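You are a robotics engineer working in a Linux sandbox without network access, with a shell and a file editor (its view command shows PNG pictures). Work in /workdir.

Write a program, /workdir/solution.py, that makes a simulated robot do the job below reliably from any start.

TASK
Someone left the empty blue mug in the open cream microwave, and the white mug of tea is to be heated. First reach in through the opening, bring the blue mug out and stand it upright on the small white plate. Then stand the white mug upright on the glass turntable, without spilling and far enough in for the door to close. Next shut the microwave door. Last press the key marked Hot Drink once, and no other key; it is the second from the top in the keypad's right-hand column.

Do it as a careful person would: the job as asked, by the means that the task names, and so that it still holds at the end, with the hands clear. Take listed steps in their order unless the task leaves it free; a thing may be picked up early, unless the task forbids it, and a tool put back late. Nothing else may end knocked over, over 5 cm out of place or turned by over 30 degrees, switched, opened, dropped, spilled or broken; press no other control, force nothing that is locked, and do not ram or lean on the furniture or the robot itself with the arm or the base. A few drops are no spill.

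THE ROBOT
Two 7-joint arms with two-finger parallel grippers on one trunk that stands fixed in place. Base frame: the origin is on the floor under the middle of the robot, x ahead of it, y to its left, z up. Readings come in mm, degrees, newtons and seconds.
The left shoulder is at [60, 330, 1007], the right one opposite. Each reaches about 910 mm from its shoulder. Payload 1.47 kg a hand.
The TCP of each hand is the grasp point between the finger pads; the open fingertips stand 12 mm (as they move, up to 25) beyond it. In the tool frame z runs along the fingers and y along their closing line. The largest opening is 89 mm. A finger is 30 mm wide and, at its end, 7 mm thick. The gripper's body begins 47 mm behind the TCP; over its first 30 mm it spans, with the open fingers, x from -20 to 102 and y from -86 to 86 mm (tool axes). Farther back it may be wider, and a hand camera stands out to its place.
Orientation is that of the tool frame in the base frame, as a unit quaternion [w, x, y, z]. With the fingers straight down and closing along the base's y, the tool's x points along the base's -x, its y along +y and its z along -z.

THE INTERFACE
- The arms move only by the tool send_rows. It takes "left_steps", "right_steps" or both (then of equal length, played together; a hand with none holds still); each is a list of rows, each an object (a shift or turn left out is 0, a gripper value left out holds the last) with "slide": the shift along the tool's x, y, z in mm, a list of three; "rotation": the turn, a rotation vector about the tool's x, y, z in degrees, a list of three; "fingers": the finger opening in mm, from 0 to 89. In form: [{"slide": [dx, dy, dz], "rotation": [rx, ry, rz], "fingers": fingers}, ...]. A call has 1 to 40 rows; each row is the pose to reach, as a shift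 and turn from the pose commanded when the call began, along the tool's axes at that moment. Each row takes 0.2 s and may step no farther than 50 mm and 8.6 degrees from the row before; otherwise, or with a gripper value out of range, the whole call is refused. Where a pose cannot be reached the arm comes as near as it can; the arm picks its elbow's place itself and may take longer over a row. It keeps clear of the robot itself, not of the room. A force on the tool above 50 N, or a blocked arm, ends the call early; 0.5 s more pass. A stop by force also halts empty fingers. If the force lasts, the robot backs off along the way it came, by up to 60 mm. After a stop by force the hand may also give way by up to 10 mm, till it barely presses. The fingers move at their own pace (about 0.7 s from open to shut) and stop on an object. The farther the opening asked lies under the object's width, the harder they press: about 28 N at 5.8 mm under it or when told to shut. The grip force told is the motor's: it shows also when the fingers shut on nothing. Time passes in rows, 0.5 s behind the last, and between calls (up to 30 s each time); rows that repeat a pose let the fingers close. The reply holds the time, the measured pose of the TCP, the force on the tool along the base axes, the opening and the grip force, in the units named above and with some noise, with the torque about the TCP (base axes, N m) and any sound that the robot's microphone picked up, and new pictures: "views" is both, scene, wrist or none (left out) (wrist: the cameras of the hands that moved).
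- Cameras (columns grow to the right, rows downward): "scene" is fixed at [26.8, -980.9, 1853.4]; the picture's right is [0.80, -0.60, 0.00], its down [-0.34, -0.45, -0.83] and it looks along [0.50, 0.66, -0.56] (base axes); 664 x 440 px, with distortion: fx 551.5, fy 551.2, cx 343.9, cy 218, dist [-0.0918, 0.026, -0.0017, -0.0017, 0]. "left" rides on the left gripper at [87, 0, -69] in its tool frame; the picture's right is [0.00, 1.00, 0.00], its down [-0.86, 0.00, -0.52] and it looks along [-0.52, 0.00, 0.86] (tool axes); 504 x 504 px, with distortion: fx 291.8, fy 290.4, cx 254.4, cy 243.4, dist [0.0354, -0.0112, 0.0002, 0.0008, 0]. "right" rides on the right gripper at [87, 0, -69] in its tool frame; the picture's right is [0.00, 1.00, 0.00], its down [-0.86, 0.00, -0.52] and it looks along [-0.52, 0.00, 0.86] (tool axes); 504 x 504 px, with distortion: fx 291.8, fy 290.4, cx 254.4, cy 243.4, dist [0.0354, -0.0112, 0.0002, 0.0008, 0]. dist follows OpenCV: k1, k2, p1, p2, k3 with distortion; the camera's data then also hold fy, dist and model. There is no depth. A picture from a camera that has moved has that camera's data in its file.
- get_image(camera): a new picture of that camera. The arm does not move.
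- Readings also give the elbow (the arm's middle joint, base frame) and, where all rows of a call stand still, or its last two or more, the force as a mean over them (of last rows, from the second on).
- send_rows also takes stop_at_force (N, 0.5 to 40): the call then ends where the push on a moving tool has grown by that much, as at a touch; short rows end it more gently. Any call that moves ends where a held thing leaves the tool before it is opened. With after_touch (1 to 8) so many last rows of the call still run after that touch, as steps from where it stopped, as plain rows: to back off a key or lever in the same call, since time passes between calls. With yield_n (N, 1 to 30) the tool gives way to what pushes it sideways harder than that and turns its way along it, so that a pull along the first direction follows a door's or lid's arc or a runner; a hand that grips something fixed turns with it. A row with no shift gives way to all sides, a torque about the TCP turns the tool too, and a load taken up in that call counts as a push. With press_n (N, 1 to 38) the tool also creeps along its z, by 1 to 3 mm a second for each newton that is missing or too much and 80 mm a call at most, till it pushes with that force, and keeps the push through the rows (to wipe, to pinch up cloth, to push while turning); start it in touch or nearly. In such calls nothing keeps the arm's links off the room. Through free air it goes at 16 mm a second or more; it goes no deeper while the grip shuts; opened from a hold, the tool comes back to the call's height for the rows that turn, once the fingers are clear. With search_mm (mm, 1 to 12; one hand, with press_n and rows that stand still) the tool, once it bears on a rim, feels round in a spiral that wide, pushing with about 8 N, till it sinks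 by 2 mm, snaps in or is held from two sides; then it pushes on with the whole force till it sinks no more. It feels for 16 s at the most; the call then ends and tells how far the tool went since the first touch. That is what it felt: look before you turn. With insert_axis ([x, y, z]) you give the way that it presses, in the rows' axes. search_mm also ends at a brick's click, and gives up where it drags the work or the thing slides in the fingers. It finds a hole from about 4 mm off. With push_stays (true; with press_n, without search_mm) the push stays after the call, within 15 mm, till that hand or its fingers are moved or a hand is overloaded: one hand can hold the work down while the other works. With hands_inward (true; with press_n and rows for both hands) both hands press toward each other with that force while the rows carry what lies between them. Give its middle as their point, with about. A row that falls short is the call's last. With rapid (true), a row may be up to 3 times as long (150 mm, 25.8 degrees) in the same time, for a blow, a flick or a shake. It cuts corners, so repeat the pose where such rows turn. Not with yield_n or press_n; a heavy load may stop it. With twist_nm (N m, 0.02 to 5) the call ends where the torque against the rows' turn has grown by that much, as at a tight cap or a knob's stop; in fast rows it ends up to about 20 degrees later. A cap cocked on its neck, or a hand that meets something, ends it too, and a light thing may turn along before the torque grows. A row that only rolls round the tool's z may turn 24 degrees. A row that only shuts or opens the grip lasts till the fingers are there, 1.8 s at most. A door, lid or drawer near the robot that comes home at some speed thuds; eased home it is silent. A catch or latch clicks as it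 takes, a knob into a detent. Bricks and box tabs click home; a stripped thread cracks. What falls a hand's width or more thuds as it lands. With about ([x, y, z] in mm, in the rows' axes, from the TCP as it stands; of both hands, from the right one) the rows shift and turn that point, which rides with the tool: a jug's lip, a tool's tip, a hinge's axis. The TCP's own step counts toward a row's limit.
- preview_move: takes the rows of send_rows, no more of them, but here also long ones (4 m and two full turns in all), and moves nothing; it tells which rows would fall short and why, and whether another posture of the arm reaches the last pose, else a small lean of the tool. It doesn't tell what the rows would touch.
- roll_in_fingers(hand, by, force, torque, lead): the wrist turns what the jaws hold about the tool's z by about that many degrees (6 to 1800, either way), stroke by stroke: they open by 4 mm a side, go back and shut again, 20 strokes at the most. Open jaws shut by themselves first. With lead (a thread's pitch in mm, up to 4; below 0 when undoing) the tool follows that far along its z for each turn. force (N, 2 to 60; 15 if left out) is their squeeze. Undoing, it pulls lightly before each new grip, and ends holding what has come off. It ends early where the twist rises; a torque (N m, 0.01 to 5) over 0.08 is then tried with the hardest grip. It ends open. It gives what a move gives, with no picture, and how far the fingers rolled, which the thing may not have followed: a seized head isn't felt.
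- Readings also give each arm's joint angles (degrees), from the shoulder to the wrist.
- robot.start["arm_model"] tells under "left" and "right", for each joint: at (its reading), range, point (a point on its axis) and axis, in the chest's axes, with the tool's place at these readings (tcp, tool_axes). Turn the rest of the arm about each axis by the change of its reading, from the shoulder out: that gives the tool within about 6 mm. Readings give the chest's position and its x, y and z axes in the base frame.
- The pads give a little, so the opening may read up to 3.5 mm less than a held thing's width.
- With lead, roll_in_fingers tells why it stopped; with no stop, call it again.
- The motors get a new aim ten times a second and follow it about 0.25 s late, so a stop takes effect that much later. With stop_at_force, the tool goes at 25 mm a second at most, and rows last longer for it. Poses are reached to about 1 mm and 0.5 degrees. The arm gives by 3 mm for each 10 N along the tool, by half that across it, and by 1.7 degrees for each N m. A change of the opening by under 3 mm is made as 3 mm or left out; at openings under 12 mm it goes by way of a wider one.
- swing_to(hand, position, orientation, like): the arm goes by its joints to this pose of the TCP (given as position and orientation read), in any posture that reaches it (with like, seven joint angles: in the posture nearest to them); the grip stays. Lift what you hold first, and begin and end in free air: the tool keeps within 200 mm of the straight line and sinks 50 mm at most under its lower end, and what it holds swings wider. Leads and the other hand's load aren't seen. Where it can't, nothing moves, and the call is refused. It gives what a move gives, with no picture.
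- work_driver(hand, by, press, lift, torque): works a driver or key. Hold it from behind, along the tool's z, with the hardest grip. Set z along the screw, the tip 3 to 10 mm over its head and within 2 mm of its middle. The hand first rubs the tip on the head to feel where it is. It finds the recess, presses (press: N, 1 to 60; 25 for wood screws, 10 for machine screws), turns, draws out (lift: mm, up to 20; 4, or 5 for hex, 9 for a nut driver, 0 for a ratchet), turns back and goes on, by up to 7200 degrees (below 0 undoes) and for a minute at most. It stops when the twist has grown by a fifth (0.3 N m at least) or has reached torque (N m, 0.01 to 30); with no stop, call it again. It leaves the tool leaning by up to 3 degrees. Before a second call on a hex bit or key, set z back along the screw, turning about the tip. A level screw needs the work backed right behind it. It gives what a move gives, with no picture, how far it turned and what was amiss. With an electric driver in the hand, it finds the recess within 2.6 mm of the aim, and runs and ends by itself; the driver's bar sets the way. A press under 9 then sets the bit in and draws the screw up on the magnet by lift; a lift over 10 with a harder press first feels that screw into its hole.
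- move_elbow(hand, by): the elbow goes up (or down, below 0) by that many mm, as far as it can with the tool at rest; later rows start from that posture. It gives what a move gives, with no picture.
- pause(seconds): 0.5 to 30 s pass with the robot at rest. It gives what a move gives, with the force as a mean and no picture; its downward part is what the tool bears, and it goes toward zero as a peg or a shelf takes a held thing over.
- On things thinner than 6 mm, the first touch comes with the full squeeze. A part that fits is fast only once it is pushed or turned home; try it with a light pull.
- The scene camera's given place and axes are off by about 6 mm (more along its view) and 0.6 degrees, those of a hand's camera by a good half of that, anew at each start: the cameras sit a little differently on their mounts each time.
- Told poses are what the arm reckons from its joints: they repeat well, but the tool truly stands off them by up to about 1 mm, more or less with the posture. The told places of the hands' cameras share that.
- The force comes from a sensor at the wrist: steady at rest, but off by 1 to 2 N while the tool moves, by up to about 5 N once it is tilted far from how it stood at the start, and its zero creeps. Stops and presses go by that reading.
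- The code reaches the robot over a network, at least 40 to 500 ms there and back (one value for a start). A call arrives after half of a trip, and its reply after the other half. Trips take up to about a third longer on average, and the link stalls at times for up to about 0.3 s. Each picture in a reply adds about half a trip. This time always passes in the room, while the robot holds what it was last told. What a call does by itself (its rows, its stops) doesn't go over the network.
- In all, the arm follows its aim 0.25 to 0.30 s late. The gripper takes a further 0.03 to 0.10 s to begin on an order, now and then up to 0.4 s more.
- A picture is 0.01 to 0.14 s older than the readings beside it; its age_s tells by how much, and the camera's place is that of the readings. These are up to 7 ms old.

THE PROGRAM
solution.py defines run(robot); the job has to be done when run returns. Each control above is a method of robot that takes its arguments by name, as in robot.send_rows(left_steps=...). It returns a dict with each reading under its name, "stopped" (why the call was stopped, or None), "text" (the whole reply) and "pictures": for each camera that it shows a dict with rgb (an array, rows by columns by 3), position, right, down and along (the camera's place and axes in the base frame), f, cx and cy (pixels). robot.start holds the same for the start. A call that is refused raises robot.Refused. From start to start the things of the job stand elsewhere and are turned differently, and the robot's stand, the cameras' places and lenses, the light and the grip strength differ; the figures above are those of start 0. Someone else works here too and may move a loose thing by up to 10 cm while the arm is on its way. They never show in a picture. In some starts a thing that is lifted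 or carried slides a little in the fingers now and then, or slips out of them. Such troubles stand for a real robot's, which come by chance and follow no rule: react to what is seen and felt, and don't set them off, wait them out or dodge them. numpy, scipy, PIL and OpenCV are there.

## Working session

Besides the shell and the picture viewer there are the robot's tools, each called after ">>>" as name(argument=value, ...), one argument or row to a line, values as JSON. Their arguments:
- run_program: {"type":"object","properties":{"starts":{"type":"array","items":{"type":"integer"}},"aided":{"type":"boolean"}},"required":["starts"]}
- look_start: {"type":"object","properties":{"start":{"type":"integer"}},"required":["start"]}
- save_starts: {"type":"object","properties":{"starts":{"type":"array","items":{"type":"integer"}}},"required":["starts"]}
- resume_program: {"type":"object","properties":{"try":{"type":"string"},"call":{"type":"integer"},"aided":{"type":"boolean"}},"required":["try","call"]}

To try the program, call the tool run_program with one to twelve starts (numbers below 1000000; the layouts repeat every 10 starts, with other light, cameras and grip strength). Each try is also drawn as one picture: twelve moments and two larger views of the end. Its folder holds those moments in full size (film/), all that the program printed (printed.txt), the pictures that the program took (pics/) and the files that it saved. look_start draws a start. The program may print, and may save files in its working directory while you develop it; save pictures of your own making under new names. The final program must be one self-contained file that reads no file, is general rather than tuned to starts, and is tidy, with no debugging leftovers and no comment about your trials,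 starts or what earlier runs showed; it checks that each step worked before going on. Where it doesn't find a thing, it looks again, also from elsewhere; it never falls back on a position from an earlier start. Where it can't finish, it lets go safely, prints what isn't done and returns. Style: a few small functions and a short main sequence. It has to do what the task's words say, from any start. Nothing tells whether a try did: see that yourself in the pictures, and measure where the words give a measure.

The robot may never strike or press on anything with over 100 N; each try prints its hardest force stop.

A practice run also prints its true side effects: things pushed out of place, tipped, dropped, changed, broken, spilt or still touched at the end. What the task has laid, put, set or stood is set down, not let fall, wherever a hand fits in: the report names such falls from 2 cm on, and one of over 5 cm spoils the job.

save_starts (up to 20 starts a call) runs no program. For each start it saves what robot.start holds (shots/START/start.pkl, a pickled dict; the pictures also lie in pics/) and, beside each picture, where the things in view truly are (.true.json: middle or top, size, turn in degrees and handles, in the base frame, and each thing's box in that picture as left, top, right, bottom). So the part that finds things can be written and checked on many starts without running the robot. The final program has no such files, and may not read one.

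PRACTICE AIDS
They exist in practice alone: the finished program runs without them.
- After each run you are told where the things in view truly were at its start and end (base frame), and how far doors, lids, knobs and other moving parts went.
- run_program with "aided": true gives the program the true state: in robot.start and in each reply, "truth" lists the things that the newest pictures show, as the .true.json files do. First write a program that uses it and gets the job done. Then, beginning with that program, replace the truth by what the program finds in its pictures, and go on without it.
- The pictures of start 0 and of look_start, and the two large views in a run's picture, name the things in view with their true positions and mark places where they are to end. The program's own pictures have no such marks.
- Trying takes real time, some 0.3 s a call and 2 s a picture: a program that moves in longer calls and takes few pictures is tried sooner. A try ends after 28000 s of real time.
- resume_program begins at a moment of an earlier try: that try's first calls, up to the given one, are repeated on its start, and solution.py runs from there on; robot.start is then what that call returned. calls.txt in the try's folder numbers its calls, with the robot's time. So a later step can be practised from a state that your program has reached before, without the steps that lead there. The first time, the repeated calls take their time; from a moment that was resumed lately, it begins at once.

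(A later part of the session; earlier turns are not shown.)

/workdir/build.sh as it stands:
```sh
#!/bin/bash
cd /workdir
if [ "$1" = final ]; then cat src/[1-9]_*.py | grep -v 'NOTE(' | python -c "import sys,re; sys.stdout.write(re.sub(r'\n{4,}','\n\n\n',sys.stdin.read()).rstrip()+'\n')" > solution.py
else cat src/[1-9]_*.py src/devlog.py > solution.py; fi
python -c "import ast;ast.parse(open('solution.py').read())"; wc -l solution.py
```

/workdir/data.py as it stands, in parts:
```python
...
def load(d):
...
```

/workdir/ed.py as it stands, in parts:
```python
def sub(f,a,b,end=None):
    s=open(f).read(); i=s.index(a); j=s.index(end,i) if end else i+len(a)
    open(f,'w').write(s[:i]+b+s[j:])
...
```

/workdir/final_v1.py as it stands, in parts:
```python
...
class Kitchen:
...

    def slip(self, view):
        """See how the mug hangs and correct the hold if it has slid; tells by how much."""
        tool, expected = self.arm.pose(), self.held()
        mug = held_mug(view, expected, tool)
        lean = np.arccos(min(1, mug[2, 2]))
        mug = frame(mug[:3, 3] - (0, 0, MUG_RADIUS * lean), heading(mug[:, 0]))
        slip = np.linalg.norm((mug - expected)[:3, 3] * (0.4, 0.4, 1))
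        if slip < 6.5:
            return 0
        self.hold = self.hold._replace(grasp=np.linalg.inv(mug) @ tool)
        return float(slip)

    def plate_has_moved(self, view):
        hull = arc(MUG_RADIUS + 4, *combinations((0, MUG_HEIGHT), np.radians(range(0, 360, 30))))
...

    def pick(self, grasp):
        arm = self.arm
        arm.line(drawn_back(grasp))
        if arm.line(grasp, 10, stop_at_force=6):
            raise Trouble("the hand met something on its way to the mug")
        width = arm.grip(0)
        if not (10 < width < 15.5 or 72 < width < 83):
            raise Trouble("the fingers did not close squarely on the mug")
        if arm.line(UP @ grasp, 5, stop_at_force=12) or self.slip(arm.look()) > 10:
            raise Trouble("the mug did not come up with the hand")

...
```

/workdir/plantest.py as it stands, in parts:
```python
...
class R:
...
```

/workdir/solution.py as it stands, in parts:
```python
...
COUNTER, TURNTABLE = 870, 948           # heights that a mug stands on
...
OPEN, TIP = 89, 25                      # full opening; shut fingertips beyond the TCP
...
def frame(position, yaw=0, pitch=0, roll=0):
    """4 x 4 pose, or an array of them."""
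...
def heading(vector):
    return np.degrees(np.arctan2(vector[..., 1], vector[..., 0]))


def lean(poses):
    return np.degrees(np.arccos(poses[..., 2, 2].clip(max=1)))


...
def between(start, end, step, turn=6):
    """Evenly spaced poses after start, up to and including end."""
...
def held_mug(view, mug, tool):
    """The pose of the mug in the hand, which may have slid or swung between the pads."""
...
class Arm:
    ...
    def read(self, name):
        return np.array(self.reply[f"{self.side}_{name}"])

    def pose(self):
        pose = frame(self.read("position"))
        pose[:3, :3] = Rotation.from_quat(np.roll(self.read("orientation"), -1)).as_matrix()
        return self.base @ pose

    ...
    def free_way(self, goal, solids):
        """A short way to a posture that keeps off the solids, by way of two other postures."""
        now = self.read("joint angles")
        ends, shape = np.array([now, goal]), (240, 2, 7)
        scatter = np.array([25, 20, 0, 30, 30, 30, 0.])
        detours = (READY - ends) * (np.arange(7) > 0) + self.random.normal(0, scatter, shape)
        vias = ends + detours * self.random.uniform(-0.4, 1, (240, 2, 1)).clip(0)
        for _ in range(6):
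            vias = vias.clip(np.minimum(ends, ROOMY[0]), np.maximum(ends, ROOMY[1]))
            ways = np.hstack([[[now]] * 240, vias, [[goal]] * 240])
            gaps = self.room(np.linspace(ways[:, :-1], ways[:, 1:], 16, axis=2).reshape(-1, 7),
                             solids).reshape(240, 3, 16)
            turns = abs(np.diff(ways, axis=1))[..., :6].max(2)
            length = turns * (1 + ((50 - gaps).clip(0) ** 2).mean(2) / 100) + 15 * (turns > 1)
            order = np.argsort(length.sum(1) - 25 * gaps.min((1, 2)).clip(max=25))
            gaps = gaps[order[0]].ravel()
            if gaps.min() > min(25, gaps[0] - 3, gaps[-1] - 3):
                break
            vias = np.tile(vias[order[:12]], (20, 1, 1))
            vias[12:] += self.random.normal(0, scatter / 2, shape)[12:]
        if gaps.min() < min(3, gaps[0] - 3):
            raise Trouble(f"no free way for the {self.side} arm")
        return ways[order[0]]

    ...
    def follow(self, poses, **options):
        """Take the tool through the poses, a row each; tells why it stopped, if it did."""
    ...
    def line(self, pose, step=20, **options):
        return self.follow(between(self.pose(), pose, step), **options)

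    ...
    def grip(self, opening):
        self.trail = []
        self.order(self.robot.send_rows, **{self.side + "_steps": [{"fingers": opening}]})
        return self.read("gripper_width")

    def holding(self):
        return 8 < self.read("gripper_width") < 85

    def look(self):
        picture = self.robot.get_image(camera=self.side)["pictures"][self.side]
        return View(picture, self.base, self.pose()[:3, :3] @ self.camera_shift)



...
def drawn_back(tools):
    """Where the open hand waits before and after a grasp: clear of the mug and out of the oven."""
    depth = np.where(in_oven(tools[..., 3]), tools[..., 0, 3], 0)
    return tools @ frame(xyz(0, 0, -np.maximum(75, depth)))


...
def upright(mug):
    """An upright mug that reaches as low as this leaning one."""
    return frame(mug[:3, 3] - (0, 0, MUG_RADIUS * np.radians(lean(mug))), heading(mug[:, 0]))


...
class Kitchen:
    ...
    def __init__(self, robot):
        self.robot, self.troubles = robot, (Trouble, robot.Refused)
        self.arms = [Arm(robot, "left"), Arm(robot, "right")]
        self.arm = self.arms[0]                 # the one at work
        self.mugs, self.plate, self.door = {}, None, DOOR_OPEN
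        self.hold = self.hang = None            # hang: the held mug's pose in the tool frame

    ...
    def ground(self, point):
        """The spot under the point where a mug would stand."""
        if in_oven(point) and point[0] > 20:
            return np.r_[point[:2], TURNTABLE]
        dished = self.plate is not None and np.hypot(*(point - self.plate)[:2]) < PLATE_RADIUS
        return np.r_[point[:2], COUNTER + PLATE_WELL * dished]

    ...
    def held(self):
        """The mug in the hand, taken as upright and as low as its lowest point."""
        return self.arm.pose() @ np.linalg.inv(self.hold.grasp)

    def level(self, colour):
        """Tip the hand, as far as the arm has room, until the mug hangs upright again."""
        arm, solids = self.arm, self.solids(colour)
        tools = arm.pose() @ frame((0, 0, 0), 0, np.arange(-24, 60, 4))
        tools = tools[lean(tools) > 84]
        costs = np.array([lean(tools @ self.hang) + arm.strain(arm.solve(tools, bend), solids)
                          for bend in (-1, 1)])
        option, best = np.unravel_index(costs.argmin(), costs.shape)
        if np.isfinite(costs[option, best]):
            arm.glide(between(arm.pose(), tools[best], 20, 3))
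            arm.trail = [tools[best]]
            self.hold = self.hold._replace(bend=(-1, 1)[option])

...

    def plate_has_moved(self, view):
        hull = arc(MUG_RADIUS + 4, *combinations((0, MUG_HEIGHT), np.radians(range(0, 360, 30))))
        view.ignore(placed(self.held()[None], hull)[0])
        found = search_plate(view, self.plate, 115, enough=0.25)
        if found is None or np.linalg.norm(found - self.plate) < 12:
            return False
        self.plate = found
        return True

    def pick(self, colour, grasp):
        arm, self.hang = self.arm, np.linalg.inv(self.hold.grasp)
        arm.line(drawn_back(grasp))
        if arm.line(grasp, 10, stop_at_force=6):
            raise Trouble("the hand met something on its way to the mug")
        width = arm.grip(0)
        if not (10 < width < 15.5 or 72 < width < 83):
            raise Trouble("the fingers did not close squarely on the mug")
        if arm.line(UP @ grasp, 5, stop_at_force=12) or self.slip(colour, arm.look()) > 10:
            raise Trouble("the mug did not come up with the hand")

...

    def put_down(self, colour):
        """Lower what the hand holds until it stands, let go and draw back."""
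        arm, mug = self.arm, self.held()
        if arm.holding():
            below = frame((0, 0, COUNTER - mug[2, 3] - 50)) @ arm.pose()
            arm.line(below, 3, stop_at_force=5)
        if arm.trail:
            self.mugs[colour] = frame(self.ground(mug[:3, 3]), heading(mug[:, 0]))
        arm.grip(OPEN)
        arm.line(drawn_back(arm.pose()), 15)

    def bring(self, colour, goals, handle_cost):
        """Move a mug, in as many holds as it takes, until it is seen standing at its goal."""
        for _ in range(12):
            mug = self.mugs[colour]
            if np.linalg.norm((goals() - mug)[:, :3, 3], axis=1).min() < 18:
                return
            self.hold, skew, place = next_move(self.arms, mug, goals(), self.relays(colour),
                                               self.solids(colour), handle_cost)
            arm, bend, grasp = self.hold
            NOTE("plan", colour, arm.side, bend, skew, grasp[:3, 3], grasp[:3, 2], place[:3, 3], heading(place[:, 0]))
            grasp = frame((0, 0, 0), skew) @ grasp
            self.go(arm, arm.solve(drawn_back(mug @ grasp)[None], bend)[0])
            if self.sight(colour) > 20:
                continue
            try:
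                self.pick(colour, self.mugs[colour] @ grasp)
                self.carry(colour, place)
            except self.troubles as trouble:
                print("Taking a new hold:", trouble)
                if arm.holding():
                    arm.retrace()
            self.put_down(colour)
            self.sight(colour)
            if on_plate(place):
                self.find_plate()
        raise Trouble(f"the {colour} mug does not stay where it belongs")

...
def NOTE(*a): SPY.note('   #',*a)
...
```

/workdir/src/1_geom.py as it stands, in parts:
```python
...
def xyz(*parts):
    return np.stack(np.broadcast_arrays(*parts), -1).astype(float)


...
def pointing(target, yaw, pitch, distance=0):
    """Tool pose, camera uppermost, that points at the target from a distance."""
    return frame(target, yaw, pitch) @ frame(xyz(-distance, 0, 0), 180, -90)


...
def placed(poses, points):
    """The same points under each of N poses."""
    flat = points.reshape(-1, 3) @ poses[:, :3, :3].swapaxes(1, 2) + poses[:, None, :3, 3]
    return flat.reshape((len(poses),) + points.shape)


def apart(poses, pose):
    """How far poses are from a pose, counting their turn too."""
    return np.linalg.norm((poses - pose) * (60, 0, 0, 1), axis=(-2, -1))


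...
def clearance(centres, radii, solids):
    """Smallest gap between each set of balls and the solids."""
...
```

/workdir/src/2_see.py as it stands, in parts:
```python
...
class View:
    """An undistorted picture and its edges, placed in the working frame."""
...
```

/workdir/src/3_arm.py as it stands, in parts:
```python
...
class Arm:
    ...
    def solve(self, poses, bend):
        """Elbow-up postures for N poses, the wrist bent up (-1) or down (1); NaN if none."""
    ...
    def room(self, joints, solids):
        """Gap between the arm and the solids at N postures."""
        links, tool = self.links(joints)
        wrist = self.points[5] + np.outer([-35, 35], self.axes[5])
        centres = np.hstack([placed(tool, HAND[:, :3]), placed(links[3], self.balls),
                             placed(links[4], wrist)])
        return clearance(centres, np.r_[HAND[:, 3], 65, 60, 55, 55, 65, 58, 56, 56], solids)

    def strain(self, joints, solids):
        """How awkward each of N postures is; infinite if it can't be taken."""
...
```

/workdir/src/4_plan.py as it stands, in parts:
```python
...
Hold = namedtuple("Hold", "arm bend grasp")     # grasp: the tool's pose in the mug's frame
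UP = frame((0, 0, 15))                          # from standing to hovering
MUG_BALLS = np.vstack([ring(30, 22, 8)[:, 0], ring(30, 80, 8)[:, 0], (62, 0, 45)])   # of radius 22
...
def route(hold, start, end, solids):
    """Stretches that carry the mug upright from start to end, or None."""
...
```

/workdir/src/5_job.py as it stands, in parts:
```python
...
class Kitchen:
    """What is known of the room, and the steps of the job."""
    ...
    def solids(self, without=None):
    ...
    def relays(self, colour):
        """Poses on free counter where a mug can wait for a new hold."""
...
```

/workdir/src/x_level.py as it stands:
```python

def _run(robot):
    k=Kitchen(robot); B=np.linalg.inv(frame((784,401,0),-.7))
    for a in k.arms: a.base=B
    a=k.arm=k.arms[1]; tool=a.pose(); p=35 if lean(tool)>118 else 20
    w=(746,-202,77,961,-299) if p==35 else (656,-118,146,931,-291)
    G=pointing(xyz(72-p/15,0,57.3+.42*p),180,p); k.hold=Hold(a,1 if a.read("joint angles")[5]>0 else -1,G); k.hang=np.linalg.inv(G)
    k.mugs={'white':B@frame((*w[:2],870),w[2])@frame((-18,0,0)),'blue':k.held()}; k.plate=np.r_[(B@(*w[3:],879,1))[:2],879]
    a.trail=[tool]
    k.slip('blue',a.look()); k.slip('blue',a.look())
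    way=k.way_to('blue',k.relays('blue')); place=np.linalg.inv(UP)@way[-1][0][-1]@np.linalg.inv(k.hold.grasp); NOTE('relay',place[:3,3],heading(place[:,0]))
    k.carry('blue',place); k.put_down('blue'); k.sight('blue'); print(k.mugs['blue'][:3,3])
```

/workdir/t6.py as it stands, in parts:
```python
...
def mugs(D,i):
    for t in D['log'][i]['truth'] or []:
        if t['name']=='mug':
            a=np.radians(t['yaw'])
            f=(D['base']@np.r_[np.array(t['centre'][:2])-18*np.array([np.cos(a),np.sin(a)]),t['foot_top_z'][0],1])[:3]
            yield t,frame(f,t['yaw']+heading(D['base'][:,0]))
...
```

```bash
cd /workdir && cat ed.py && cat > e_tmp.py <<'E'
from ed import *
s=open(J).read()
a=s.index('    def level(self, colour):'); b=s.index('    def plate_has_moved')
s=s[:a]+'''    def slip(self, view):
        """See how the mug hangs and correct the hold if it has slid; tells by how much."""
        tool = self.arm.pose()
        mug = held_mug(view, tool @ self.hang, tool)
        slip = np.linalg.norm((upright(mug) - self.held())[:3, 3] * (0.4, 0.4, 1))
        NOTE("hang", (upright(mug) - self.held())[:3, 3], round(lean(mug), 1))
        if slip < 6.5:
            return 0
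        self.hang = np.linalg.inv(tool) @ mug
        self.hold = self.hold._replace(grasp=np.linalg.inv(upright(mug)) @ tool)
        return float(slip)

'''+s[b:]
s=s.replace('def pick(self, colour, grasp)','def pick(self, grasp)').replace('self.slip(colour, ','self.slip(').replace('self.pick(colour, ','self.pick(')
a=s.index('    def put_down(self, colour):'); b=s.index('    def bring')
s=s[:a]+'''    def stand(self):
        """Lower the held mug until it touches; if it leans, tip it upright on its foot's edge."""
        arm = self.arm
        for _ in range(5):
            depth = self.held()[2, 3] - COUNTER + 50
            arm.line(frame((0, 0, -depth)) @ arm.pose(), 3, stop_at_force=5)
            self.slip(arm.look())
            mug = arm.pose() @ self.hang
            if lean(mug) < 9:
                return
            tools = between(mug, upright(mug), 2, 1.5) @ np.linalg.inv(self.hang)
            tools[:, :3, :3] = arm.pose()[:3, :3]
            arm.follow(tools, stop_at_force=8)

    def put_down(self, colour):
        """Stand what the hand holds, let go and draw back."""
        arm, moved = self.arm, bool(self.arm.trail)
        if arm.holding():
            self.stand()
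        if moved:
            mug = self.held()
            self.mugs[colour] = frame(self.ground(mug[:3, 3]), heading(mug[:, 0]))
        arm.grip(OPEN)
        arm.line(drawn_back(arm.pose()), 15)

'''.replace('arm, moved = self.arm, bool(self.arm.trail)','arm = self.arm').replace('if moved:','if arm.trail:')+s[b:]
open(J,'w').write(s)
x=open('src/x_level.py').read().replace("k.slip('blue',a.look()); k.slip('blue',a.look())","k.slip(a.look())")
open('src/x_level.py','w').write(x)
E
python e_tmp.py && ./build.sh && cat src/x_level.py >> solution.py
```

```text
def sub(f,a,b,end=None):
    s=open(f).read(); i=s.index(a); j=s.index(end,i) if end else i+len(a)
    open(f,'w').write(s[:i]+b+s[j:])
G,S,A,P,J=['src/%s.py'%n for n in('1_geom','2_see','3_arm','4_plan','5_job')]
1045 solution.py
```

>>> resume_program(
  try="025_start205",
  call=78,
  aided=true,
)

```text
start 205: the program ran to its end; ended at 198 s after 17 calls; force stops 0; side effects: none; picture: runs/027_start205/film.png
truly, at the start (base frame, mm): mug middle [863.0, 194.0, 996.0], turned -160.0 degrees; side plate middle [961.0, -299.0, 880.0], turned 107.0 degrees; mug middle [746.0, -202.0, 917.0], turned 77.0 degrees; microwave door middle [587.0, 397.0, 1039.0], turned to 90.0 degrees (shut 0.0, open 100.0); hot drink key middle [764.0, -67.0, 1068.0], slid to -0.0 (shut 0.0, open 1.0); reheat key middle [764.0, -67.0, 1094.0], slid to -0.0 (shut 0.0, open 1.0); power level key middle [765.0, -30.0, 1096.0], slid to -0.0 (shut 0.0, open 1.0)
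truly, at the end (base frame, mm): mug middle [635.0, -66.0, 917.0], turned 138.0 degrees; side plate middle [961.0, -299.0, 880.0], turned 107.0 degrees; mug middle [746.0, -202.0, 917.0], turned 77.0 degrees; microwave turntable top [942.0, 207.0, 948.0], turned -90.0 degrees; microwave door middle [587.0, 397.0, 1039.0], turned to 90.0 degrees (shut 0.0, open 100.0); hot drink key middle [764.0, -67.0, 1068.0], slid to -0.0 (shut 0.0, open 1.0); timer key middle [765.0, -16.0, 1014.0], slid to -0.0 (shut 0.0, open 1.0); seven key middle [765.0, -16.0, 1035.0], slid to -0.0 (shut 0.0, open 1.0); zero key middle [765.0, -30.0, 1014.0], slid to -0.0 (shut 0.0, open 1.0); eight key middle [765.0, -30.0, 1035.0], slid to -0.0 (shut 0.0, open 1.0); defrost key middle [765.0, -30.0, 992.0], slid to -0.0 (shut 0.0, open 1.0); four key middle [765.0, -16.0, 1056.0], slid to -0.0 (shut 0.0, open 1.0); add thirty seconds key middle [765.0, -20.0, 972.0], slid to -0.0 (shut 0.0, open 1.0); clock key middle [764.0, -44.0, 1014.0], slid to -0.0 (shut 0.0, open 1.0); nine key middle [764.0, -44.0, 1035.0], slid to -0.0 (shut 0.0, open 1.0); five key middle [765.0, -30.0, 1056.0], slid to -0.0 (shut 0.0, open 1.0)
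truly, parts that move: microwave door turns from 0 (shut) to 100 (open) degrees: 90 at the start, 90 to 90 on the way, 90 at the end; hot drink key slides from 0 (shut) to 1 (open) mm: -0 at the start, -0 to -0 on the way, -0 at the end; reheat key slides from 0 (shut) to 1 (open) mm: -0 at the start, -0 to -0 on the way, -0 at the end; power level key slides from 0 (shut) to 1 (open) mm: -0 at the start, -0 to -0 on the way, -0 at the end; clock key slides from 0 (shut) to 1 (open) mm: -0 at the start, -0 to -0 on the way, -0 at the end; zero key slides from 0 (shut) to 1 (open) mm: -0 at the start, -0 to -0 on the way, -0 at the end; ready meal key slides from 0 (shut) to 1 (open) mm: -0 at the start, -0 to -0 on the way, -0 at the end; baked potato key slides from 0 (shut) to 1 (open) mm: -0 at the start, -0 to -0 on the way, -0 at the end
[-131.1 -478.8  870. ]
```

```bash
cd /workdir && d=$(ls -d runs/* | tail -1); echo $d; grep -v 'fit ' $d/trace.txt | cut -c1-200
```

```text
runs/027_start205
1 PIC 0 r ('m', 627, -64, 937, 146, 33) ('s', 961, -299, 880, 107, 0) ('m', 746, -202, 917, 77, 0)
   # hang [-44.9  32.8 -63.3] 33.5
   # relay [-119.1 -489.   870. ] 140.0
2 send_ r 172.6 [ 647  -80 1019] [ 42  24  -3  92 -60  67 106] F [ 0.2 -2.6 -1.2] w 14.0 28.5 
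3 PIC 1 r ('m', 665, -95, 943, 139, 41)
   # hang [-9.1  7.5 -6.8] 39.8
4 send_ r 175.9 [ 647  -79 1014] [ 42  24  -3  92 -60  66 107] F [ 0.5 -2.4 -0.2] w 14.0 28.3 stopped in row 5 (right TOUCH; the commanded pose now lies on the row's line, as far along as the tool got
5 PIC 2 r ('m', 665, -95, 939, 139, 41)
   # hang [-0.1 -0.3 -0.4] 40.1
6 send_ r 180.2 [ 631  -64 1008] [ 43  24  -3  93 -60  68 109] F [-0.1 -2.4 -0.6] w 14.0 28.2 stopped in row 9 (right TOUCH; the commanded pose now lies on the row's line, as far along as the tool got
7 send_ r 181.4 [ 632  -64 1008] [ 43  24  -3  93 -60  68 109] F [ 0.4 -2.7 -0.6] w 14.0 27.7 stopped in row 3 (right TOUCH; the commanded pose now lies on the row's line, as far along as the tool got
8 PIC 3 r ('m', 656, -86, 936, 138, 30)
   # hang [ 13.1 -13.8   5.1] 29.5
9 send_ r 185.4 [612 -47 994] [ 45  24  -2  95 -60  69 112] F [ 0.4 -2.9 -0.8] w 14.0 28.1 stopped in row 10 (right TOUCH; the commanded pose now lies on the row's line, as far along as the tool got
10 send_ r 186.7 [613 -47 994] [ 45  24  -2  95 -60  69 112] F [ 0.2 -2.7 -0.8] w 14.0 28.0 stopped in row 3 (right TOUCH; the commanded pose now lies on the row's line, as far along as the tool got
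11 PIC 4 r ('m', 645, -76, 929, 138, 16)
   # hang [ 16.9 -14.   15.9] 15.8
12 send_ r 191.2 [594 -30 972] [ 48  25  -1  96 -61  70 116] F [-0.3 -2.7  1.8] w 14.0 28.0 stopped in row 11 (right TOUCH; the commanded pose now lies on the row's line, as far along as the tool got
13 send_ r 192.5 [594 -30 972] [ 48  25  -1  96 -61  71 116] F [ 0.8 -2.7  0.2] w 14.0 27.8 stopped in row 3 (right TOUCH; the commanded pose now lies on the row's line, as far along as the tool got
14 PIC 5 r ('m', 635, -66, 918, 138, 1)
   # hang [ 16.3 -13.5  25.3] 0.9
15 send_ r 195.8 [594 -30 972] [ 47  25  -1  96 -61  70 116] F [ 0.3 -2.7  1.6] w 88.8 0.0 
16 send_ r 197.8 [ 546   10 1014] [ 52  23   2  93 -58  79 114] F [ 0.5 -2.7  1.8] w 88.8 0.1 
17 PIC 6 r ('m', 635, -66, 917, 138, 0)
```

```bash
cd /workdir && cat > e_tmp.py <<'E'
from ed import *
sub(J,"arm.follow(tools, stop_at_force=8)","arm.follow(tools, stop_at_force=12)")
sub(J,"""        for _ in range(5):
            depth""","""        for _ in range(6):
            depth""")
E
python e_tmp.py && ./build.sh && cat src/x_level.py >> solution.py
```

```text
1045 solution.py
```

>>> resume_program(
  try="021_start107",
  call=79,
  aided=true,
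)

```text
start 107: the program crashed; ended at 151 s after 1 calls; force stops 0; side effects: mug blue tipped; mug blue is still touched; picture: runs/028_start107/film.png
truly, at the start (base frame, mm): mug middle [863.0, 194.0, 996.0], turned -160.0 degrees; side plate middle [931.0, -291.0, 880.0], turned -130.0 degrees; mug middle [656.0, -118.0, 917.0], turned 146.0 degrees; microwave door middle [587.0, 397.0, 1039.0], turned to 90.0 degrees (shut 0.0, open 100.0); hot drink key middle [764.0, -67.0, 1068.0], slid to -0.0 (shut 0.0, open 1.0)
truly, at the end (base frame, mm): mug middle [624.0, 52.0, 996.0], turned -180.0 degrees; side plate middle [931.0, -291.0, 880.0], turned -130.0 degrees; mug middle [656.0, -118.0, 917.0], turned 146.0 degrees; microwave turntable top [942.0, 207.0, 948.0], turned -90.0 degrees; microwave door middle [587.0, 397.0, 1039.0], turned to 90.0 degrees (shut 0.0, open 100.0); hot drink key middle [764.0, -67.0, 1068.0], slid to -0.0 (shut 0.0, open 1.0); four key middle [765.0, -16.0, 1056.0], slid to -0.0 (shut 0.0, open 1.0); seven key middle [765.0, -16.0, 1035.0], slid to -0.0 (shut 0.0, open 1.0); one key middle [765.0, -16.0, 1076.0], slid to -0.0 (shut 0.0, open 1.0); timer key middle [765.0, -16.0, 1014.0], slid to -0.0 (shut 0.0, open 1.0); five key middle [765.0, -30.0, 1056.0], slid to -0.0 (shut 0.0, open 1.0); eight key middle [765.0, -30.0, 1035.0], slid to -0.0 (shut 0.0, open 1.0); two key middle [765.0, -30.0, 1076.0], slid to -0.0 (shut 0.0, open 1.0); zero key middle [765.0, -30.0, 1014.0], slid to -0.0 (shut 0.0, open 1.0); power level key middle [765.0, -30.0, 1096.0], slid to -0.0 (shut 0.0, open 1.0); six key middle [764.0, -44.0, 1056.0], slid to -0.0 (shut 0.0, open 1.0)
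truly, parts that move: microwave door turns from 0 (shut) to 100 (open) degrees: 90 at the start, 90 to 90 on the way, 90 at the end; hot drink key slides from 0 (shut) to 1 (open) mm: -0 at the start, -0 to -0 on the way, -0 at the end; one key slides from 0 (shut) to 1 (open) mm: -0 at the start, -0 to -0 on the way, -0 at the end; power level key slides from 0 (shut) to 1 (open) mm: -0 at the start, -0 to -0 on the way, -0 at the end; two key slides from 0 (shut) to 1 (open) mm: -0 at the start, -0 to -0 on the way, -0 at the end; four key slides from 0 (shut) to 1 (open) mm: -0 at the start, -0 to -0 on the way, -0 at the end; three key slides from 0 (shut) to 1 (open) mm: -0 at the start, -0 to -0 on the way, -0 at the end; five key slides from 0 (shut) to 1 (open) mm: -0 at the start, -0 to -0 on the way, -0 at the end
Traceback (most recent call last):
  File "solution.py", line 1037, in run
    try: _run(SPY)
         ~~~~^^^^^
  File "solution.py", line 1056, in _run
    way=k.way_to('blue',k.relays('blue')); place=np.linalg.inv(UP)@way[-1][0][-1]@np.linalg.inv(k.hold.grasp); NOTE('relay',place[:3,3],heading(place[:,0]))
                                                                   ~~~^^^^
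TypeError: 'NoneType' object is not subscriptable
```

>>> resume_program(
  try="022_start7",
  call=86,
  aided=true,
)

```text
start 7: the program crashed; ended at 170 s after 1 calls; force stops 0; side effects: mug blue is still touched; picture: runs/029_start7/film.png
truly, at the start (base frame, mm): mug middle [863.0, 194.0, 996.0], turned -160.0 degrees; side plate middle [931.0, -291.0, 880.0], turned -130.0 degrees; mug middle [656.0, -118.0, 917.0], turned 146.0 degrees; microwave door middle [587.0, 397.0, 1039.0], turned to 90.0 degrees (shut 0.0, open 100.0); hot drink key middle [764.0, -67.0, 1068.0], slid to -0.0 (shut 0.0, open 1.0); reheat key middle [764.0, -67.0, 1094.0], slid to -0.0 (shut 0.0, open 1.0); power level key middle [765.0, -30.0, 1096.0], slid to -0.0 (shut 0.0, open 1.0); three key middle [764.0, -44.0, 1076.0], slid to -0.0 (shut 0.0, open 1.0); two key middle [765.0, -30.0, 1076.0], slid to -0.0 (shut 0.0, open 1.0); one key middle [765.0, -16.0, 1076.0], slid to -0.0 (shut 0.0, open 1.0); six key middle [764.0, -44.0, 1056.0], slid to -0.0 (shut 0.0, open 1.0); soup key middle [764.0, -67.0, 1045.0], slid to -0.0 (shut 0.0, open 1.0); five key middle [765.0, -30.0, 1056.0], slid to -0.0 (shut 0.0, open 1.0); four key middle [765.0, -16.0, 1056.0], slid to -0.0 (shut 0.0, open 1.0); nine key middle [764.0, -44.0, 1035.0], slid to -0.0 (shut 0.0, open 1.0); baked potato key middle [764.0, -67.0, 1023.0], slid to -0.0 (shut 0.0, open 1.0)
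truly, at the end (base frame, mm): mug middle [630.0, 72.0, 948.0], turned 179.0 degrees; side plate middle [931.0, -291.0, 880.0], turned -130.0 degrees; mug middle [656.0, -118.0, 917.0], turned 146.0 degrees; microwave turntable top [942.0, 207.0, 948.0], turned -90.0 degrees; microwave door middle [587.0, 397.0, 1039.0], turned to 90.0 degrees (shut 0.0, open 100.0); hot drink key middle [764.0, -67.0, 1068.0], slid to -0.0 (shut 0.0, open 1.0); timer key middle [765.0, -16.0, 1014.0], slid to -0.0 (shut 0.0, open 1.0); seven key middle [765.0, -16.0, 1035.0], slid to -0.0 (shut 0.0, open 1.0); add thirty seconds key middle [765.0, -20.0, 972.0], slid to -0.0 (shut 0.0, open 1.0); defrost key middle [765.0, -30.0, 992.0], slid to -0.0 (shut 0.0, open 1.0); zero key middle [765.0, -30.0, 1014.0], slid to -0.0 (shut 0.0, open 1.0); four key middle [765.0, -16.0, 1056.0], slid to -0.0 (shut 0.0, open 1.0); eight key middle [765.0, -30.0, 1035.0], slid to -0.0 (shut 0.0, open 1.0); start key middle [765.0, -30.0, 951.0], slid to -0.0 (shut 0.0, open 1.0); keep warm key middle [764.0, -41.0, 972.0], slid to -0.0 (shut 0.0, open 1.0); five key middle [765.0, -30.0, 1056.0], slid to -0.0 (shut 0.0, open 1.0)
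truly, parts that move: microwave door turns from 0 (shut) to 100 (open) degrees: 90 at the start, 90 to 90 on the way, 90 at the end; hot drink key slides from 0 (shut) to 1 (open) mm: -0 at the start, -0 to -0 on the way, -0 at the end; reheat key slides from 0 (shut) to 1 (open) mm: -0 at the start, -0 to -0 on the way, -0 at the end; power level key slides from 0 (shut) to 1 (open) mm: -0 at the start, -0 to -0 on the way, -0 at the end; three key slides from 0 (shut) to 1 (open) mm: -0 at the start, -0 to -0 on the way, -0 at the end; two key slides from 0 (shut) to 1 (open) mm: -0 at the start, -0 to -0 on the way, -0 at the end; one key slides from 0 (shut) to 1 (open) mm: -0 at the start, -0 to -0 on the way, -0 at the end; six key slides from 0 (shut) to 1 (open) mm: -0 at the start, -0 to -0 on the way, -0 at the end
Traceback (most recent call last):
  File "solution.py", line 1037, in run
    try: _run(SPY)
         ~~~~^^^^^
  File "solution.py", line 1056, in _run
    way=k.way_to('blue',k.relays('blue')); place=np.linalg.inv(UP)@way[-1][0][-1]@np.linalg.inv(k.hold.grasp); NOTE('relay',place[:3,3],heading(place[:,0]))
                                                                   ~~~^^^^
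TypeError: 'NoneType' object is not subscriptable
```

```bash
cd /workdir && for d in $(ls -d runs/* | tail -2); do echo $d; grep -v 'fit ' $d/trace.txt | cut -c1-140; done
```

```text
runs/028_start107
1 PIC 0 r ('m', 624, 52, 996, -180, 39) ('s', 931, -291, 880, -130, 0) ('m', 656, -118, 917, 146, 0)
   # hang [-54.9  -0.6 -69.3] 38.8
runs/029_start7
1 PIC 0 r ('m', 630, 72, 948, 179, 26) ('s', 931, -291, 880, -130, 0) ('m', 656, -118, 917, 146, 0)
   # hang [-39.3  -1.  -52.8] 25.3
```

```bash
cd /workdir && cat > t10.py <<'E'
from plantest import *
for run in ('028_start107','029_start7'):
    L=pickle.load(open(f'runs/{run}/log.pkl','rb')); r=R(); r.start=L['start']; k=Kitchen(r)
    B=np.linalg.inv(frame((784,401,0),-.7))
    for a in k.arms: a.base=B
    a=k.arm=k.arms[1]; tool=a.pose(); p=35 if lean(tool)>118 else 20
    print(run,p,lean(tool),tool[:3,3],a.read('joint angles'))
    w=(656,-118,146,931,-291)
    G=pointing(xyz(72-p/15,0,57.3+.42*p),180,p); k.hold=Hold(a,1 if a.read("joint angles")[5]>0 else -1,G); k.hang=np.linalg.inv(G)
    k.mugs={'white':B@frame((*w[:2],870),w[2])@frame((-18,0,0)),'blue':k.held()}; k.plate=np.r_[(B@(*w[3:],879,1))[:2],879]
    print('white',k.mugs['white'][:3,3])
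    print(k.slip(View(L['log'][0],B)),k.held()[:3,3],heading(k.held()[:,0]))
    P=k.relays('blue'); print(np.unique(P[:,:3,3],axis=0))
    S=k.solids('blue'); mug=k.held()
    Q=a.solve((mug@k.hold.grasp)[None],k.hold.bend); print('now',Q,a.strain(Q,S),a.room(Q,S))
    for e in sorted(P,key=lambda p:apart(p,mug))[:12]:
        Q=a.solve((UP@e@k.hold.grasp)[None],k.hold.bend)
        print(e[:3,3],heading(e[:,0]).round(),Q,a.strain(Q,S),a.room(np.nan_to_num(Q),S),clearance(placed((UP@e)[None],MUG_BALLS),22,S), bool(route(k.hold,mug,UP@e,S)))
E
python t10.py
```

```text
028_start107 20 110.10972054272942 [-180.2 -349.7 1054.1] [ 56.2  34.1   0.8  87.1  91.6 -52.  -65.4]
white [-106.6 -530.4  870. ]
.72.71655294487711 [-164.6 -349.3  918.9] -179.15887380657887
[[-115.  -810.   870. ]
 [-115.  -730.   870. ]
 [-115.  -330.   870. ]
 [-115.  -250.   870. ]
 [-109.7 -348.7  870. ]
 [  10.  -820.   870. ]]
now [[  42.1   22.3    0.    33.6  180.1 -124.1   42.3]] [inf] [106.6]
[-115. -330.  870.] 180.0 [[nan nan nan nan nan nan nan]] [inf] [413.1] [15.] False
[-109.7 -348.7  870. ] 180.0 [[  37.2   31.3    0.    26.1  180.1 -122.7   38.1]] [inf] [75.9] [15.] False
[-115. -330.  870.] -160.0 [[nan nan nan nan nan nan nan]] [inf] [413.1] [15.] False
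[-115. -330.  870.] 160.0 [[nan nan nan nan nan nan nan]] [inf] [413.1] [15.] False
[-109.7 -348.7  870. ] -160.0 [[nan nan nan nan nan nan nan]] [inf] [413.1] [15.] False
[-109.7 -348.7  870. ] 160.0 [[nan nan nan nan nan nan nan]] [inf] [413.1] [15.] False
[-115. -330.  870.] -140.0 [[nan nan nan nan nan nan nan]] [inf] [413.1] [15.] False
[-115. -330.  870.] 140.0 [[nan nan nan nan nan nan nan]] [inf] [413.1] [15.] False
[-109.7 -348.7  870. ] -140.0 [[nan nan nan nan nan nan nan]] [inf] [413.1] [15.] False
[-109.7 -348.7  870. ] 140.0 [[nan nan nan nan nan nan nan]] [inf] [413.1] [15.] False
[-115. -330.  870.] -120.0 [[nan nan nan nan nan nan nan]] [inf] [413.1] [15.] False
[-109.7 -348.7  870. ] -120.0 [[nan nan nan nan nan nan nan]] [inf] [413.1] [15.] False
029_start7 20 110.10839431324166 [-185.8 -330.7 1000.2] [ 58.7  41.3  -0.5  85.9  89.  -53.6 -58.2]
white [-106.6 -530.4  870. ]
.55.08222240638618 [-154.6 -331.9  881.6] 179.89865025893099
[[-115.2 -330.9  870. ]
 [-115.  -810.   870. ]
 [-115.  -730.   870. ]
 [-115.  -330.   870. ]
 [-115.  -250.   870. ]
 [  10.  -820.   870. ]]
now [[nan nan nan nan nan nan nan]] [inf] [nan]
[-115.2 -330.9  870. ] 180.0 [[nan nan nan nan nan nan nan]] [inf] [414.5] [15.] False
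[-115. -330.  870.] 180.0 [[nan nan nan nan nan nan nan]] [inf] [414.5] [15.] False
[-115.2 -330.9  870. ] 160.0 [[nan nan nan nan nan nan nan]] [inf] [414.5] [15.] False
[-115.2 -330.9  870. ] -160.0 [[nan nan nan nan nan nan nan]] [inf] [414.5] [15.] False
[-115. -330.  870.] 160.0 [[nan nan nan nan nan nan nan]] [inf] [414.5] [15.] False
[-115. -330.  870.] -160.0 [[nan nan nan nan nan nan nan]] [inf] [414.5] [15.] False
[-115.2 -330.9  870. ] 140.0 [[nan nan nan nan nan nan nan]] [inf] [414.5] [15.] False
[-115.2 -330.9  870. ] -140.0 [[nan nan nan nan nan nan nan]] [inf] [414.5] [15.] False
[-115. -330.  870.] 140.0 [[nan nan nan nan nan nan nan]] [inf] [414.5] [15.] False
[-115. -330.  870.] -140.0 [[nan nan nan nan nan nan nan]] [inf] [414.5] [15.] False
[-115.2 -330.9  870. ] 120.0 [[nan nan nan nan nan nan nan]] [inf] [414.5] [15.] False
[-115. -330.  870.] 120.0 [[nan nan nan nan nan nan nan]] [inf] [414.5] [15.] False
```

```bash
cd /workdir && python - <<'E'
import pickle
for run in ('027_start205','028_start107','029_start7'):
    s=pickle.load(open(f'runs/{run}/log.pkl','rb'))['start']
    print(s['arm_model']['right']['at'],s['arm_model']['right']['tcp'],s['right_joint angles'],s['right_position'])
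print(s['arm_model']['right'])
s=pickle.load(open('shots/7/start.pkl','rb')); print(s['arm_model']['right']['tcp'],s['right_position'],s['right_orientation'],s['chest position'])
E
cat src/x_pinch.py
```

```text
[63.55, -17.99, -23.84, 86.92, -7.63, 109.48, -141.75] [358.8, -156.9, 233.3] [44.7, 18.4, -1.1, 100.3, -61.7, 65.1, 108.8] [601.9, -46.5, 1009.7]
[41.74, -16.36, 0.27, 82.08, 0.2, 114.35, -137.87] [299.9, -112.4, 260.5] [56.2, 34.1, 0.8, 87.1, 91.6, -52.0, -65.4] [599.5, 53.5, 1054.1]
[41.85, -10.25, -5.57, 85.31, -1.03, 104.87, -143.9] [376.5, -107.3, 213.8] [58.7, 41.3, -0.5, 85.9, 89.0, -53.6, -58.2] [594.2, 72.6, 1000.2]
{'at': [41.85, -10.25, -5.57, 85.31, -1.03, 104.87, -143.9], 'range': [[-175.0, 175.0], [-116.0, 118.0], [-175.0, 175.0], [-3.0, 181.0], [-175.0, 175.0], [-95.0, 178.0], [-175.0, 175.0]], 'point': [[60.0, -330.0, 0.0], [60.0, -330.0, 0.0], [21.1, -364.8, 288.3], [62.8, -334.3, 297.6], [315.0, -152.1, 460.5], [315.0, -152.1, 460.5], [376.5, -107.3, 363.5]], 'axis': [[0.0, 0.0, 1.0], [-0.6672, 0.7449, 0.0], [-0.1326, -0.1188, 0.984], [-0.5928, 0.8051, 0.0173], [0.7809, 0.5694, 0.257], [-0.5892, 0.808, 0.0], [0.0004, 0.0002, -1.0]], 'slides': [False, False, False, False, False, False, False], 'tcp': [376.5, -107.3, 213.8], 'tool_axes': [[-1.0, 0.0, -0.0004], [0.0, 1.0, 0.0002], [0.0004, 0.0002, -1.0]]}
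[376.5, -107.3, 213.8] [376.4, -107.4, 1220.7] [0.0, 0.0, 1.0, 0.0] [0.0, -0.1, 1007.0]
def run(robot):
    a=Arm.__new__(Arm); a.robot=robot; a.side='right'; a.base=np.eye(4); a.reply=robot.pause(seconds=0.5)
    def mug():
        t=[t for t in robot.get_image(camera='right')['truth'] if t['name']=='mug' and t['centre'][1]>0][0]
        return frame((*t['centre'][:2],870),t['yaw'])@frame((-18,0,0)),t['tilt'],t['foot_top_z'][0]
    def mom(): return a.read('moment')@a.pose()[:3,1]
    for pitch,h,r in((10,61,73),(10,64,73),(10,67,73),(10,70,73),(10,74,74),(10,64,77),(10,68,77),(10,64,70),(10,67,70),(20,62,70),(20,66,70),(20,70,70),(20,66,75),(20,74,73),(0,61,73),(0,65,73),(0,58,70),(35,70,69),(35,76,69)):
            M,t,_=mug()
            G=M@pointing((r,0,h),180,pitch)
            a.line(G,15); m0=mom(); a.grip(10.5); w=a.grip(10.5); f=a.read('grasp_force')
            U=frame((0,0,22))@G
            a.follow(np.array([frame((0,0,8))@G,U,frame((20,0,15))@U,U,frame((20,0,15))@U,U,U,U])); out=mug()[1:]; m=round(mom()-m0,2)
            a.line(G,6); a.grip(45); print(pitch,h,r,w,f,'tilt,foot',out,m)
```

```bash
cd /workdir && python - <<'E'
x=open('src/x_level.py').read()
x=x.replace("    for a in k.arms: a.base=B\n","""    for a in k.arms:
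        a.base=B; m=robot.start['arm_model'][a.side]; a.tool=frame(np.add(m['tcp'],robot.start['chest position'])); a.tool[:3,:3]=np.transpose(m['tool_axes'])
""")
open('src/x_level.py','w').write(x)
E
./build.sh && cat src/x_level.py >> solution.py
```

```text
1045 solution.py
```

>>> resume_program(
  try="021_start107",
  call=79,
  aided=true,
)

```text
start 107: the program ran to its end; ended at 177 s after 14 calls; force stops 0; side effects: none; picture: runs/030_start107/film.png
truly, at the start (base frame, mm): mug middle [863.0, 194.0, 996.0], turned -160.0 degrees; side plate middle [931.0, -291.0, 880.0], turned -130.0 degrees; mug middle [656.0, -118.0, 917.0], turned 146.0 degrees; microwave door middle [587.0, 397.0, 1039.0], turned to 90.0 degrees (shut 0.0, open 100.0); hot drink key middle [764.0, -67.0, 1068.0], slid to -0.0 (shut 0.0, open 1.0)
truly, at the end (base frame, mm): mug middle [652.0, 71.0, 917.0], turned 178.0 degrees; side plate middle [931.0, -291.0, 880.0], turned -130.0 degrees; mug middle [656.0, -118.0, 917.0], turned 146.0 degrees; microwave turntable top [942.0, 207.0, 948.0], turned -90.0 degrees; microwave door middle [587.0, 397.0, 1039.0], turned to 90.0 degrees (shut 0.0, open 100.0); hot drink key middle [764.0, -67.0, 1068.0], slid to -0.0 (shut 0.0, open 1.0); add thirty seconds key middle [765.0, -20.0, 972.0], slid to -0.0 (shut 0.0, open 1.0); timer key middle [765.0, -16.0, 1014.0], slid to -0.0 (shut 0.0, open 1.0); seven key middle [765.0, -16.0, 1035.0], slid to -0.0 (shut 0.0, open 1.0); defrost key middle [765.0, -30.0, 992.0], slid to -0.0 (shut 0.0, open 1.0); zero key middle [765.0, -30.0, 1014.0], slid to -0.0 (shut 0.0, open 1.0); start key middle [765.0, -30.0, 951.0], slid to -0.0 (shut 0.0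, open 1.0); keep warm key middle [765.0, -41.0, 972.0], slid to -0.0 (shut 0.0, open 1.0); four key middle [765.0, -16.0, 1056.0], slid to -0.0 (shut 0.0, open 1.0); eight key middle [765.0, -30.0, 1035.0], slid to -0.0 (shut 0.0, open 1.0); stop key middle [765.0, -30.0, 930.0], slid to -0.0 (shut 0.0, open 1.0)
truly, parts that move: microwave door turns from 0 (shut) to 100 (open) degrees: 90 at the start, 90 to 90 on the way, 90 at the end; hot drink key slides from 0 (shut) to 1 (open) mm: -0 at the start, -0 to -0 on the way, -0 at the end; four key slides from 0 (shut) to 1 (open) mm: -0 at the start, -0 to -0 on the way, -0 at the end; seven key slides from 0 (shut) to 1 (open) mm: -0 at the start, -0 to -0 on the way, -0 at the end; one key slides from 0 (shut) to 1 (open) mm: -0 at the start, -0 to -0 on the way, -0 at the end; timer key slides from 0 (shut) to 1 (open) mm: -0 at the start, -0 to -0 on the way, -0 at the end; five key slides from 0 (shut) to 1 (open) mm: -0 at the start, -0 to -0 on the way, -0 at the end; eight key slides from 0 (shut) to 1 (open) mm: -0 at the start, -0 to -0 on the way, -0 at the end
[-101.5 -330.2  870. ]
```

>>> resume_program(
  try="022_start7",
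  call=86,
  aided=true,
)

```text
start 7: the program ran to its end; ended at 192 s after 11 calls; force stops 0; side effects: none; picture: runs/031_start7/film.png
truly, at the start (base frame, mm): mug middle [863.0, 194.0, 996.0], turned -160.0 degrees; side plate middle [931.0, -291.0, 880.0], turned -130.0 degrees; mug middle [656.0, -118.0, 917.0], turned 146.0 degrees; microwave door middle [587.0, 397.0, 1039.0], turned to 90.0 degrees (shut 0.0, open 100.0); hot drink key middle [764.0, -67.0, 1068.0], slid to -0.0 (shut 0.0, open 1.0); reheat key middle [764.0, -67.0, 1094.0], slid to -0.0 (shut 0.0, open 1.0); power level key middle [765.0, -30.0, 1096.0], slid to -0.0 (shut 0.0, open 1.0); three key middle [764.0, -44.0, 1076.0], slid to -0.0 (shut 0.0, open 1.0); two key middle [765.0, -30.0, 1076.0], slid to -0.0 (shut 0.0, open 1.0); one key middle [765.0, -16.0, 1076.0], slid to -0.0 (shut 0.0, open 1.0); six key middle [764.0, -44.0, 1056.0], slid to -0.0 (shut 0.0, open 1.0); soup key middle [764.0, -67.0, 1045.0], slid to -0.0 (shut 0.0, open 1.0); five key middle [765.0, -30.0, 1056.0], slid to -0.0 (shut 0.0, open 1.0); four key middle [765.0, -16.0, 1056.0], slid to -0.0 (shut 0.0, open 1.0); nine key middle [764.0, -44.0, 1035.0], slid to -0.0 (shut 0.0, open 1.0); baked potato key middle [764.0, -67.0, 1023.0], slid to -0.0 (shut 0.0, open 1.0)
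truly, at the end (base frame, mm): mug middle [659.0, 72.0, 917.0], turned 179.0 degrees; side plate middle [931.0, -291.0, 880.0], turned -130.0 degrees; mug middle [656.0, -118.0, 917.0], turned 146.0 degrees; microwave turntable top [942.0, 207.0, 948.0], turned -90.0 degrees; microwave door middle [587.0, 397.0, 1039.0], turned to 90.0 degrees (shut 0.0, open 100.0); hot drink key middle [764.0, -67.0, 1068.0], slid to -0.0 (shut 0.0, open 1.0); add thirty seconds key middle [765.0, -20.0, 972.0], slid to -0.0 (shut 0.0, open 1.0); timer key middle [765.0, -16.0, 1014.0], slid to -0.0 (shut 0.0, open 1.0); defrost key middle [765.0, -30.0, 992.0], slid to -0.0 (shut 0.0, open 1.0); seven key middle [765.0, -16.0, 1035.0], slid to -0.0 (shut 0.0, open 1.0); start key middle [765.0, -30.0, 951.0], slid to -0.0 (shut 0.0, open 1.0); zero key middle [765.0, -30.0, 1014.0], slid to -0.0 (shut 0.0, open 1.0); keep warm key middle [764.0, -41.0, 972.0], slid to -0.0 (shut 0.0, open 1.0); stop key middle [765.0, -30.0, 930.0], slid to -0.0 (shut 0.0, open 1.0); eight key middle [765.0, -30.0, 1035.0], slid to -0.0 (shut 0.0, open 1.0); four key middle [765.0, -16.0, 1056.0], slid to -0.0 (shut 0.0, open 1.0)
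truly, parts that move: microwave door turns from 0 (shut) to 100 (open) degrees: 90 at the start, 90 to 90 on the way, 90 at the end; hot drink key slides from 0 (shut) to 1 (open) mm: -0 at the start, -0 to -0 on the way, -0 at the end; reheat key slides from 0 (shut) to 1 (open) mm: -0 at the start, -0 to -0 on the way, -0 at the end; power level key slides from 0 (shut) to 1 (open) mm: -0 at the start, -0 to -0 on the way, -0 at the end; three key slides from 0 (shut) to 1 (open) mm: -0 at the start, -0 to -0 on the way, -0 at the end; two key slides from 0 (shut) to 1 (open) mm: -0 at the start, -0 to -0 on the way, -0 at the end; one key slides from 0 (shut) to 1 (open) mm: -0 at the start, -0 to -0 on the way, -0 at the end; six key slides from 0 (shut) to 1 (open) mm: -0 at the start, -0 to -0 on the way, -0 at the end
[-102.1 -331.5  870. ]
```

```bash
cd /workdir && for d in $(ls -d runs/* | tail -2); do echo $d; grep -v 'fit ' $d/trace.txt | cut -c1-140; done
```

```text
runs/030_start107
1 PIC 0 r ('m', 623, 52, 993, -180, 42) ('s', 931, -291, 880, -130, 0) ('m', 656, -118, 917, 146, 0)
   # hang [-58.9  -0.3 -73.2] 42.2
   # relay [-115. -330.  870.] 180.0
2 send_ r 155.2 [ 654   72 1024] [ 52  47   1  68  94 -50 -72] F [-1.   5.2 -7. ] w 14.5 27.5 
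3 PIC 1 r ('m', 677, 70, 964, 179, 42)
   # hang [-0.2 -0.2 -1.2] 42.1
4 send_ r 159.5 [654  71 999] [ 53  49   0  72  90 -50 -66] F [-0.3  4.8 -4.7] w 14.5 28.0 stopped in row 12 (right TOUCH; the commanded pos
5 PIC 2 r ('m', 678, 70, 939, 179, 43)
   # hang [ 0.7  0.5 -1.9] 41.8
6 send_ r 163.9 [627  73 993] [ 56  46   0  80  87 -52 -59] F [-1.4  5.5 -5.3] w 14.5 27.9 stopped in row 11 (right TOUCH; the commanded pos
7 send_ r 165.2 [627  73 993] [ 56  46   0  80  87 -52 -58] F [-1.1  4.9 -4.5] w 14.5 27.8 stopped in row 3 (right TOUCH; the commanded pose
8 PIC 3 r ('m', 662, 70, 935, 178, 28)
   # hang [22.9 -0.7  8.2] 27.9
9 send_ r 170.9 [586  74 960] [ 60  45  -1  91  81 -56 -46] F [-1.2  5.3 -4.1] w 14.5 27.7 stopped in row 18 (right TOUCH; the commanded pos
10 send_ r 172.2 [586  74 960] [ 60  45  -1  91  81 -56 -45] F [-1.1  5.1 -3.8] w 14.5 27.5 stopped in row 3 (right TOUCH; the commanded pos
11 PIC 4 r ('m', 645, 72, 919, 178, 6)
   # hang [48.6 -0.4 35.3] 6.4
12 send_ r 175.2 [586  74 959] [ 60  45   0  91  82 -56 -46] F [-1.4  5.  -4.4] w 88.8 0.0 
13 send_ r 176.8 [514  75 982] [ 64  37   2 101  85 -62 -44] F [-1.2  5.1 -4.8] w 88.8 0.0 
14 PIC 5 r ('m', 652, 71, 917, 178, 0)
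runs/031_start7
1 PIC 0 r ('m', 630, 72, 948, 179, 26) ('s', 931, -291, 880, -130, 0) ('m', 656, -118, 917, 146, 0)
   # hang [-39.3  -1.  -52.9] 25.3
   # relay [-115.2 -330.9  870. ] 180.0
2 send_ r 173.8 [ 634   74 1004] [ 55  46   0  75  91 -51 -65] F [-0.1 -0.5 -3.1] w 14.4 28.1 
3 PIC 1 r ('m', 669, 73, 953, 179, 27)
   # hang [ 0.  -0.3 -0.9] 25.5
4 send_ r 178.1 [634  74 986] [ 56  48  -1  77  88 -51 -60] F [-0.1 -0.3 -0.9] w 14.4 28.1 stopped in row 9 (right TOUCH; the commanded pose
5 PIC 2 r ('m', 670, 73, 935, 179, 26)
   # hang [-0.2 -0.4 -1.3] 25.3
6 send_ r 184.5 [594  74 956] [ 60  46  -2  89  83 -54 -48] F [-0.8  0.   0.2] w 14.4 28.0 stopped in row 17 (right TOUCH; the commanded pos
7 send_ r 185.9 [594  74 956] [ 60  46  -2  89  82 -55 -47] F [ 0.1 -0.2  0.7] w 14.4 27.7 stopped in row 3 (right TOUCH; the commanded pose
8 PIC 3 r ('m', 653, 73, 919, 179, 6)
   # hang [44.7 -0.9 31.7] 5.9
9 send_ r 189.3 [594  74 956] [ 60  46  -2  89  83 -55 -48] F [-0.3 -0.2 -0.3] w 88.8 0.0 
10 send_ r 191.3 [523  75 979] [ 64  38   1 100  85 -61 -46] F [ 0.  -0.3 -0.4] w 88.8 0.1 
11 PIC 4 r ('m', 659, 72, 917, 179, 0)
```

```bash
cd /workdir && cat fk.sh && timeout 550 bash fk.sh 05 78 "[0]" 2>&1 | tail -12; ./build.sh final; awk 'length>100' solution.py; python -m pyflakes solution.py 2>&1 | head
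```

```text
export OMP_NUM_THREADS=1; cd /workdir; (python fake.py "$1" "$3" "${4:-pass}" > /tmp/a.txt 2>&1 & python fake.py "$2" "$3" "${4:-pass}" > /tmp/b.txt 2>&1; wait); cat /tmp/a.txt /tmp/b.txt | sed 's/  */ /g; s/\[ /[/g'
0 bLp15[-115 -330] d31 d27 bRb72[71 -773] .wRb90[-165 -638] .wLb10[125 -217] d22 d37 d21 gap 15 left [69. -217. 1022.] t 273 hops 17 cpu 50
5 d24 bLp10[-115 -490] bRp35[185 -697] d24 d29 d26 wRb72[-115 -570] wLb10[125 -192] d21 d32 gap 8 left [82. -192. 1023.] t 299 hops 21 cpu 52
7 d23 bLp10[-115 -250] bRp20[155 -690] wRb72[-115 -570] wLb10[125 -192] d32 gap 8 left [82. -192. 1023.] t 302 hops 22 cpu 51
8 d25 d21 d35 bLp20[134 -784] d22 d26 d21 d30 ......wLb10[125 -192] d25 d28 d22 d21 gap 12 left [69. -193. 1022.] t 241 hops 26 cpu 23
1001 solution.py
python3.13: No module named pyflakes
```

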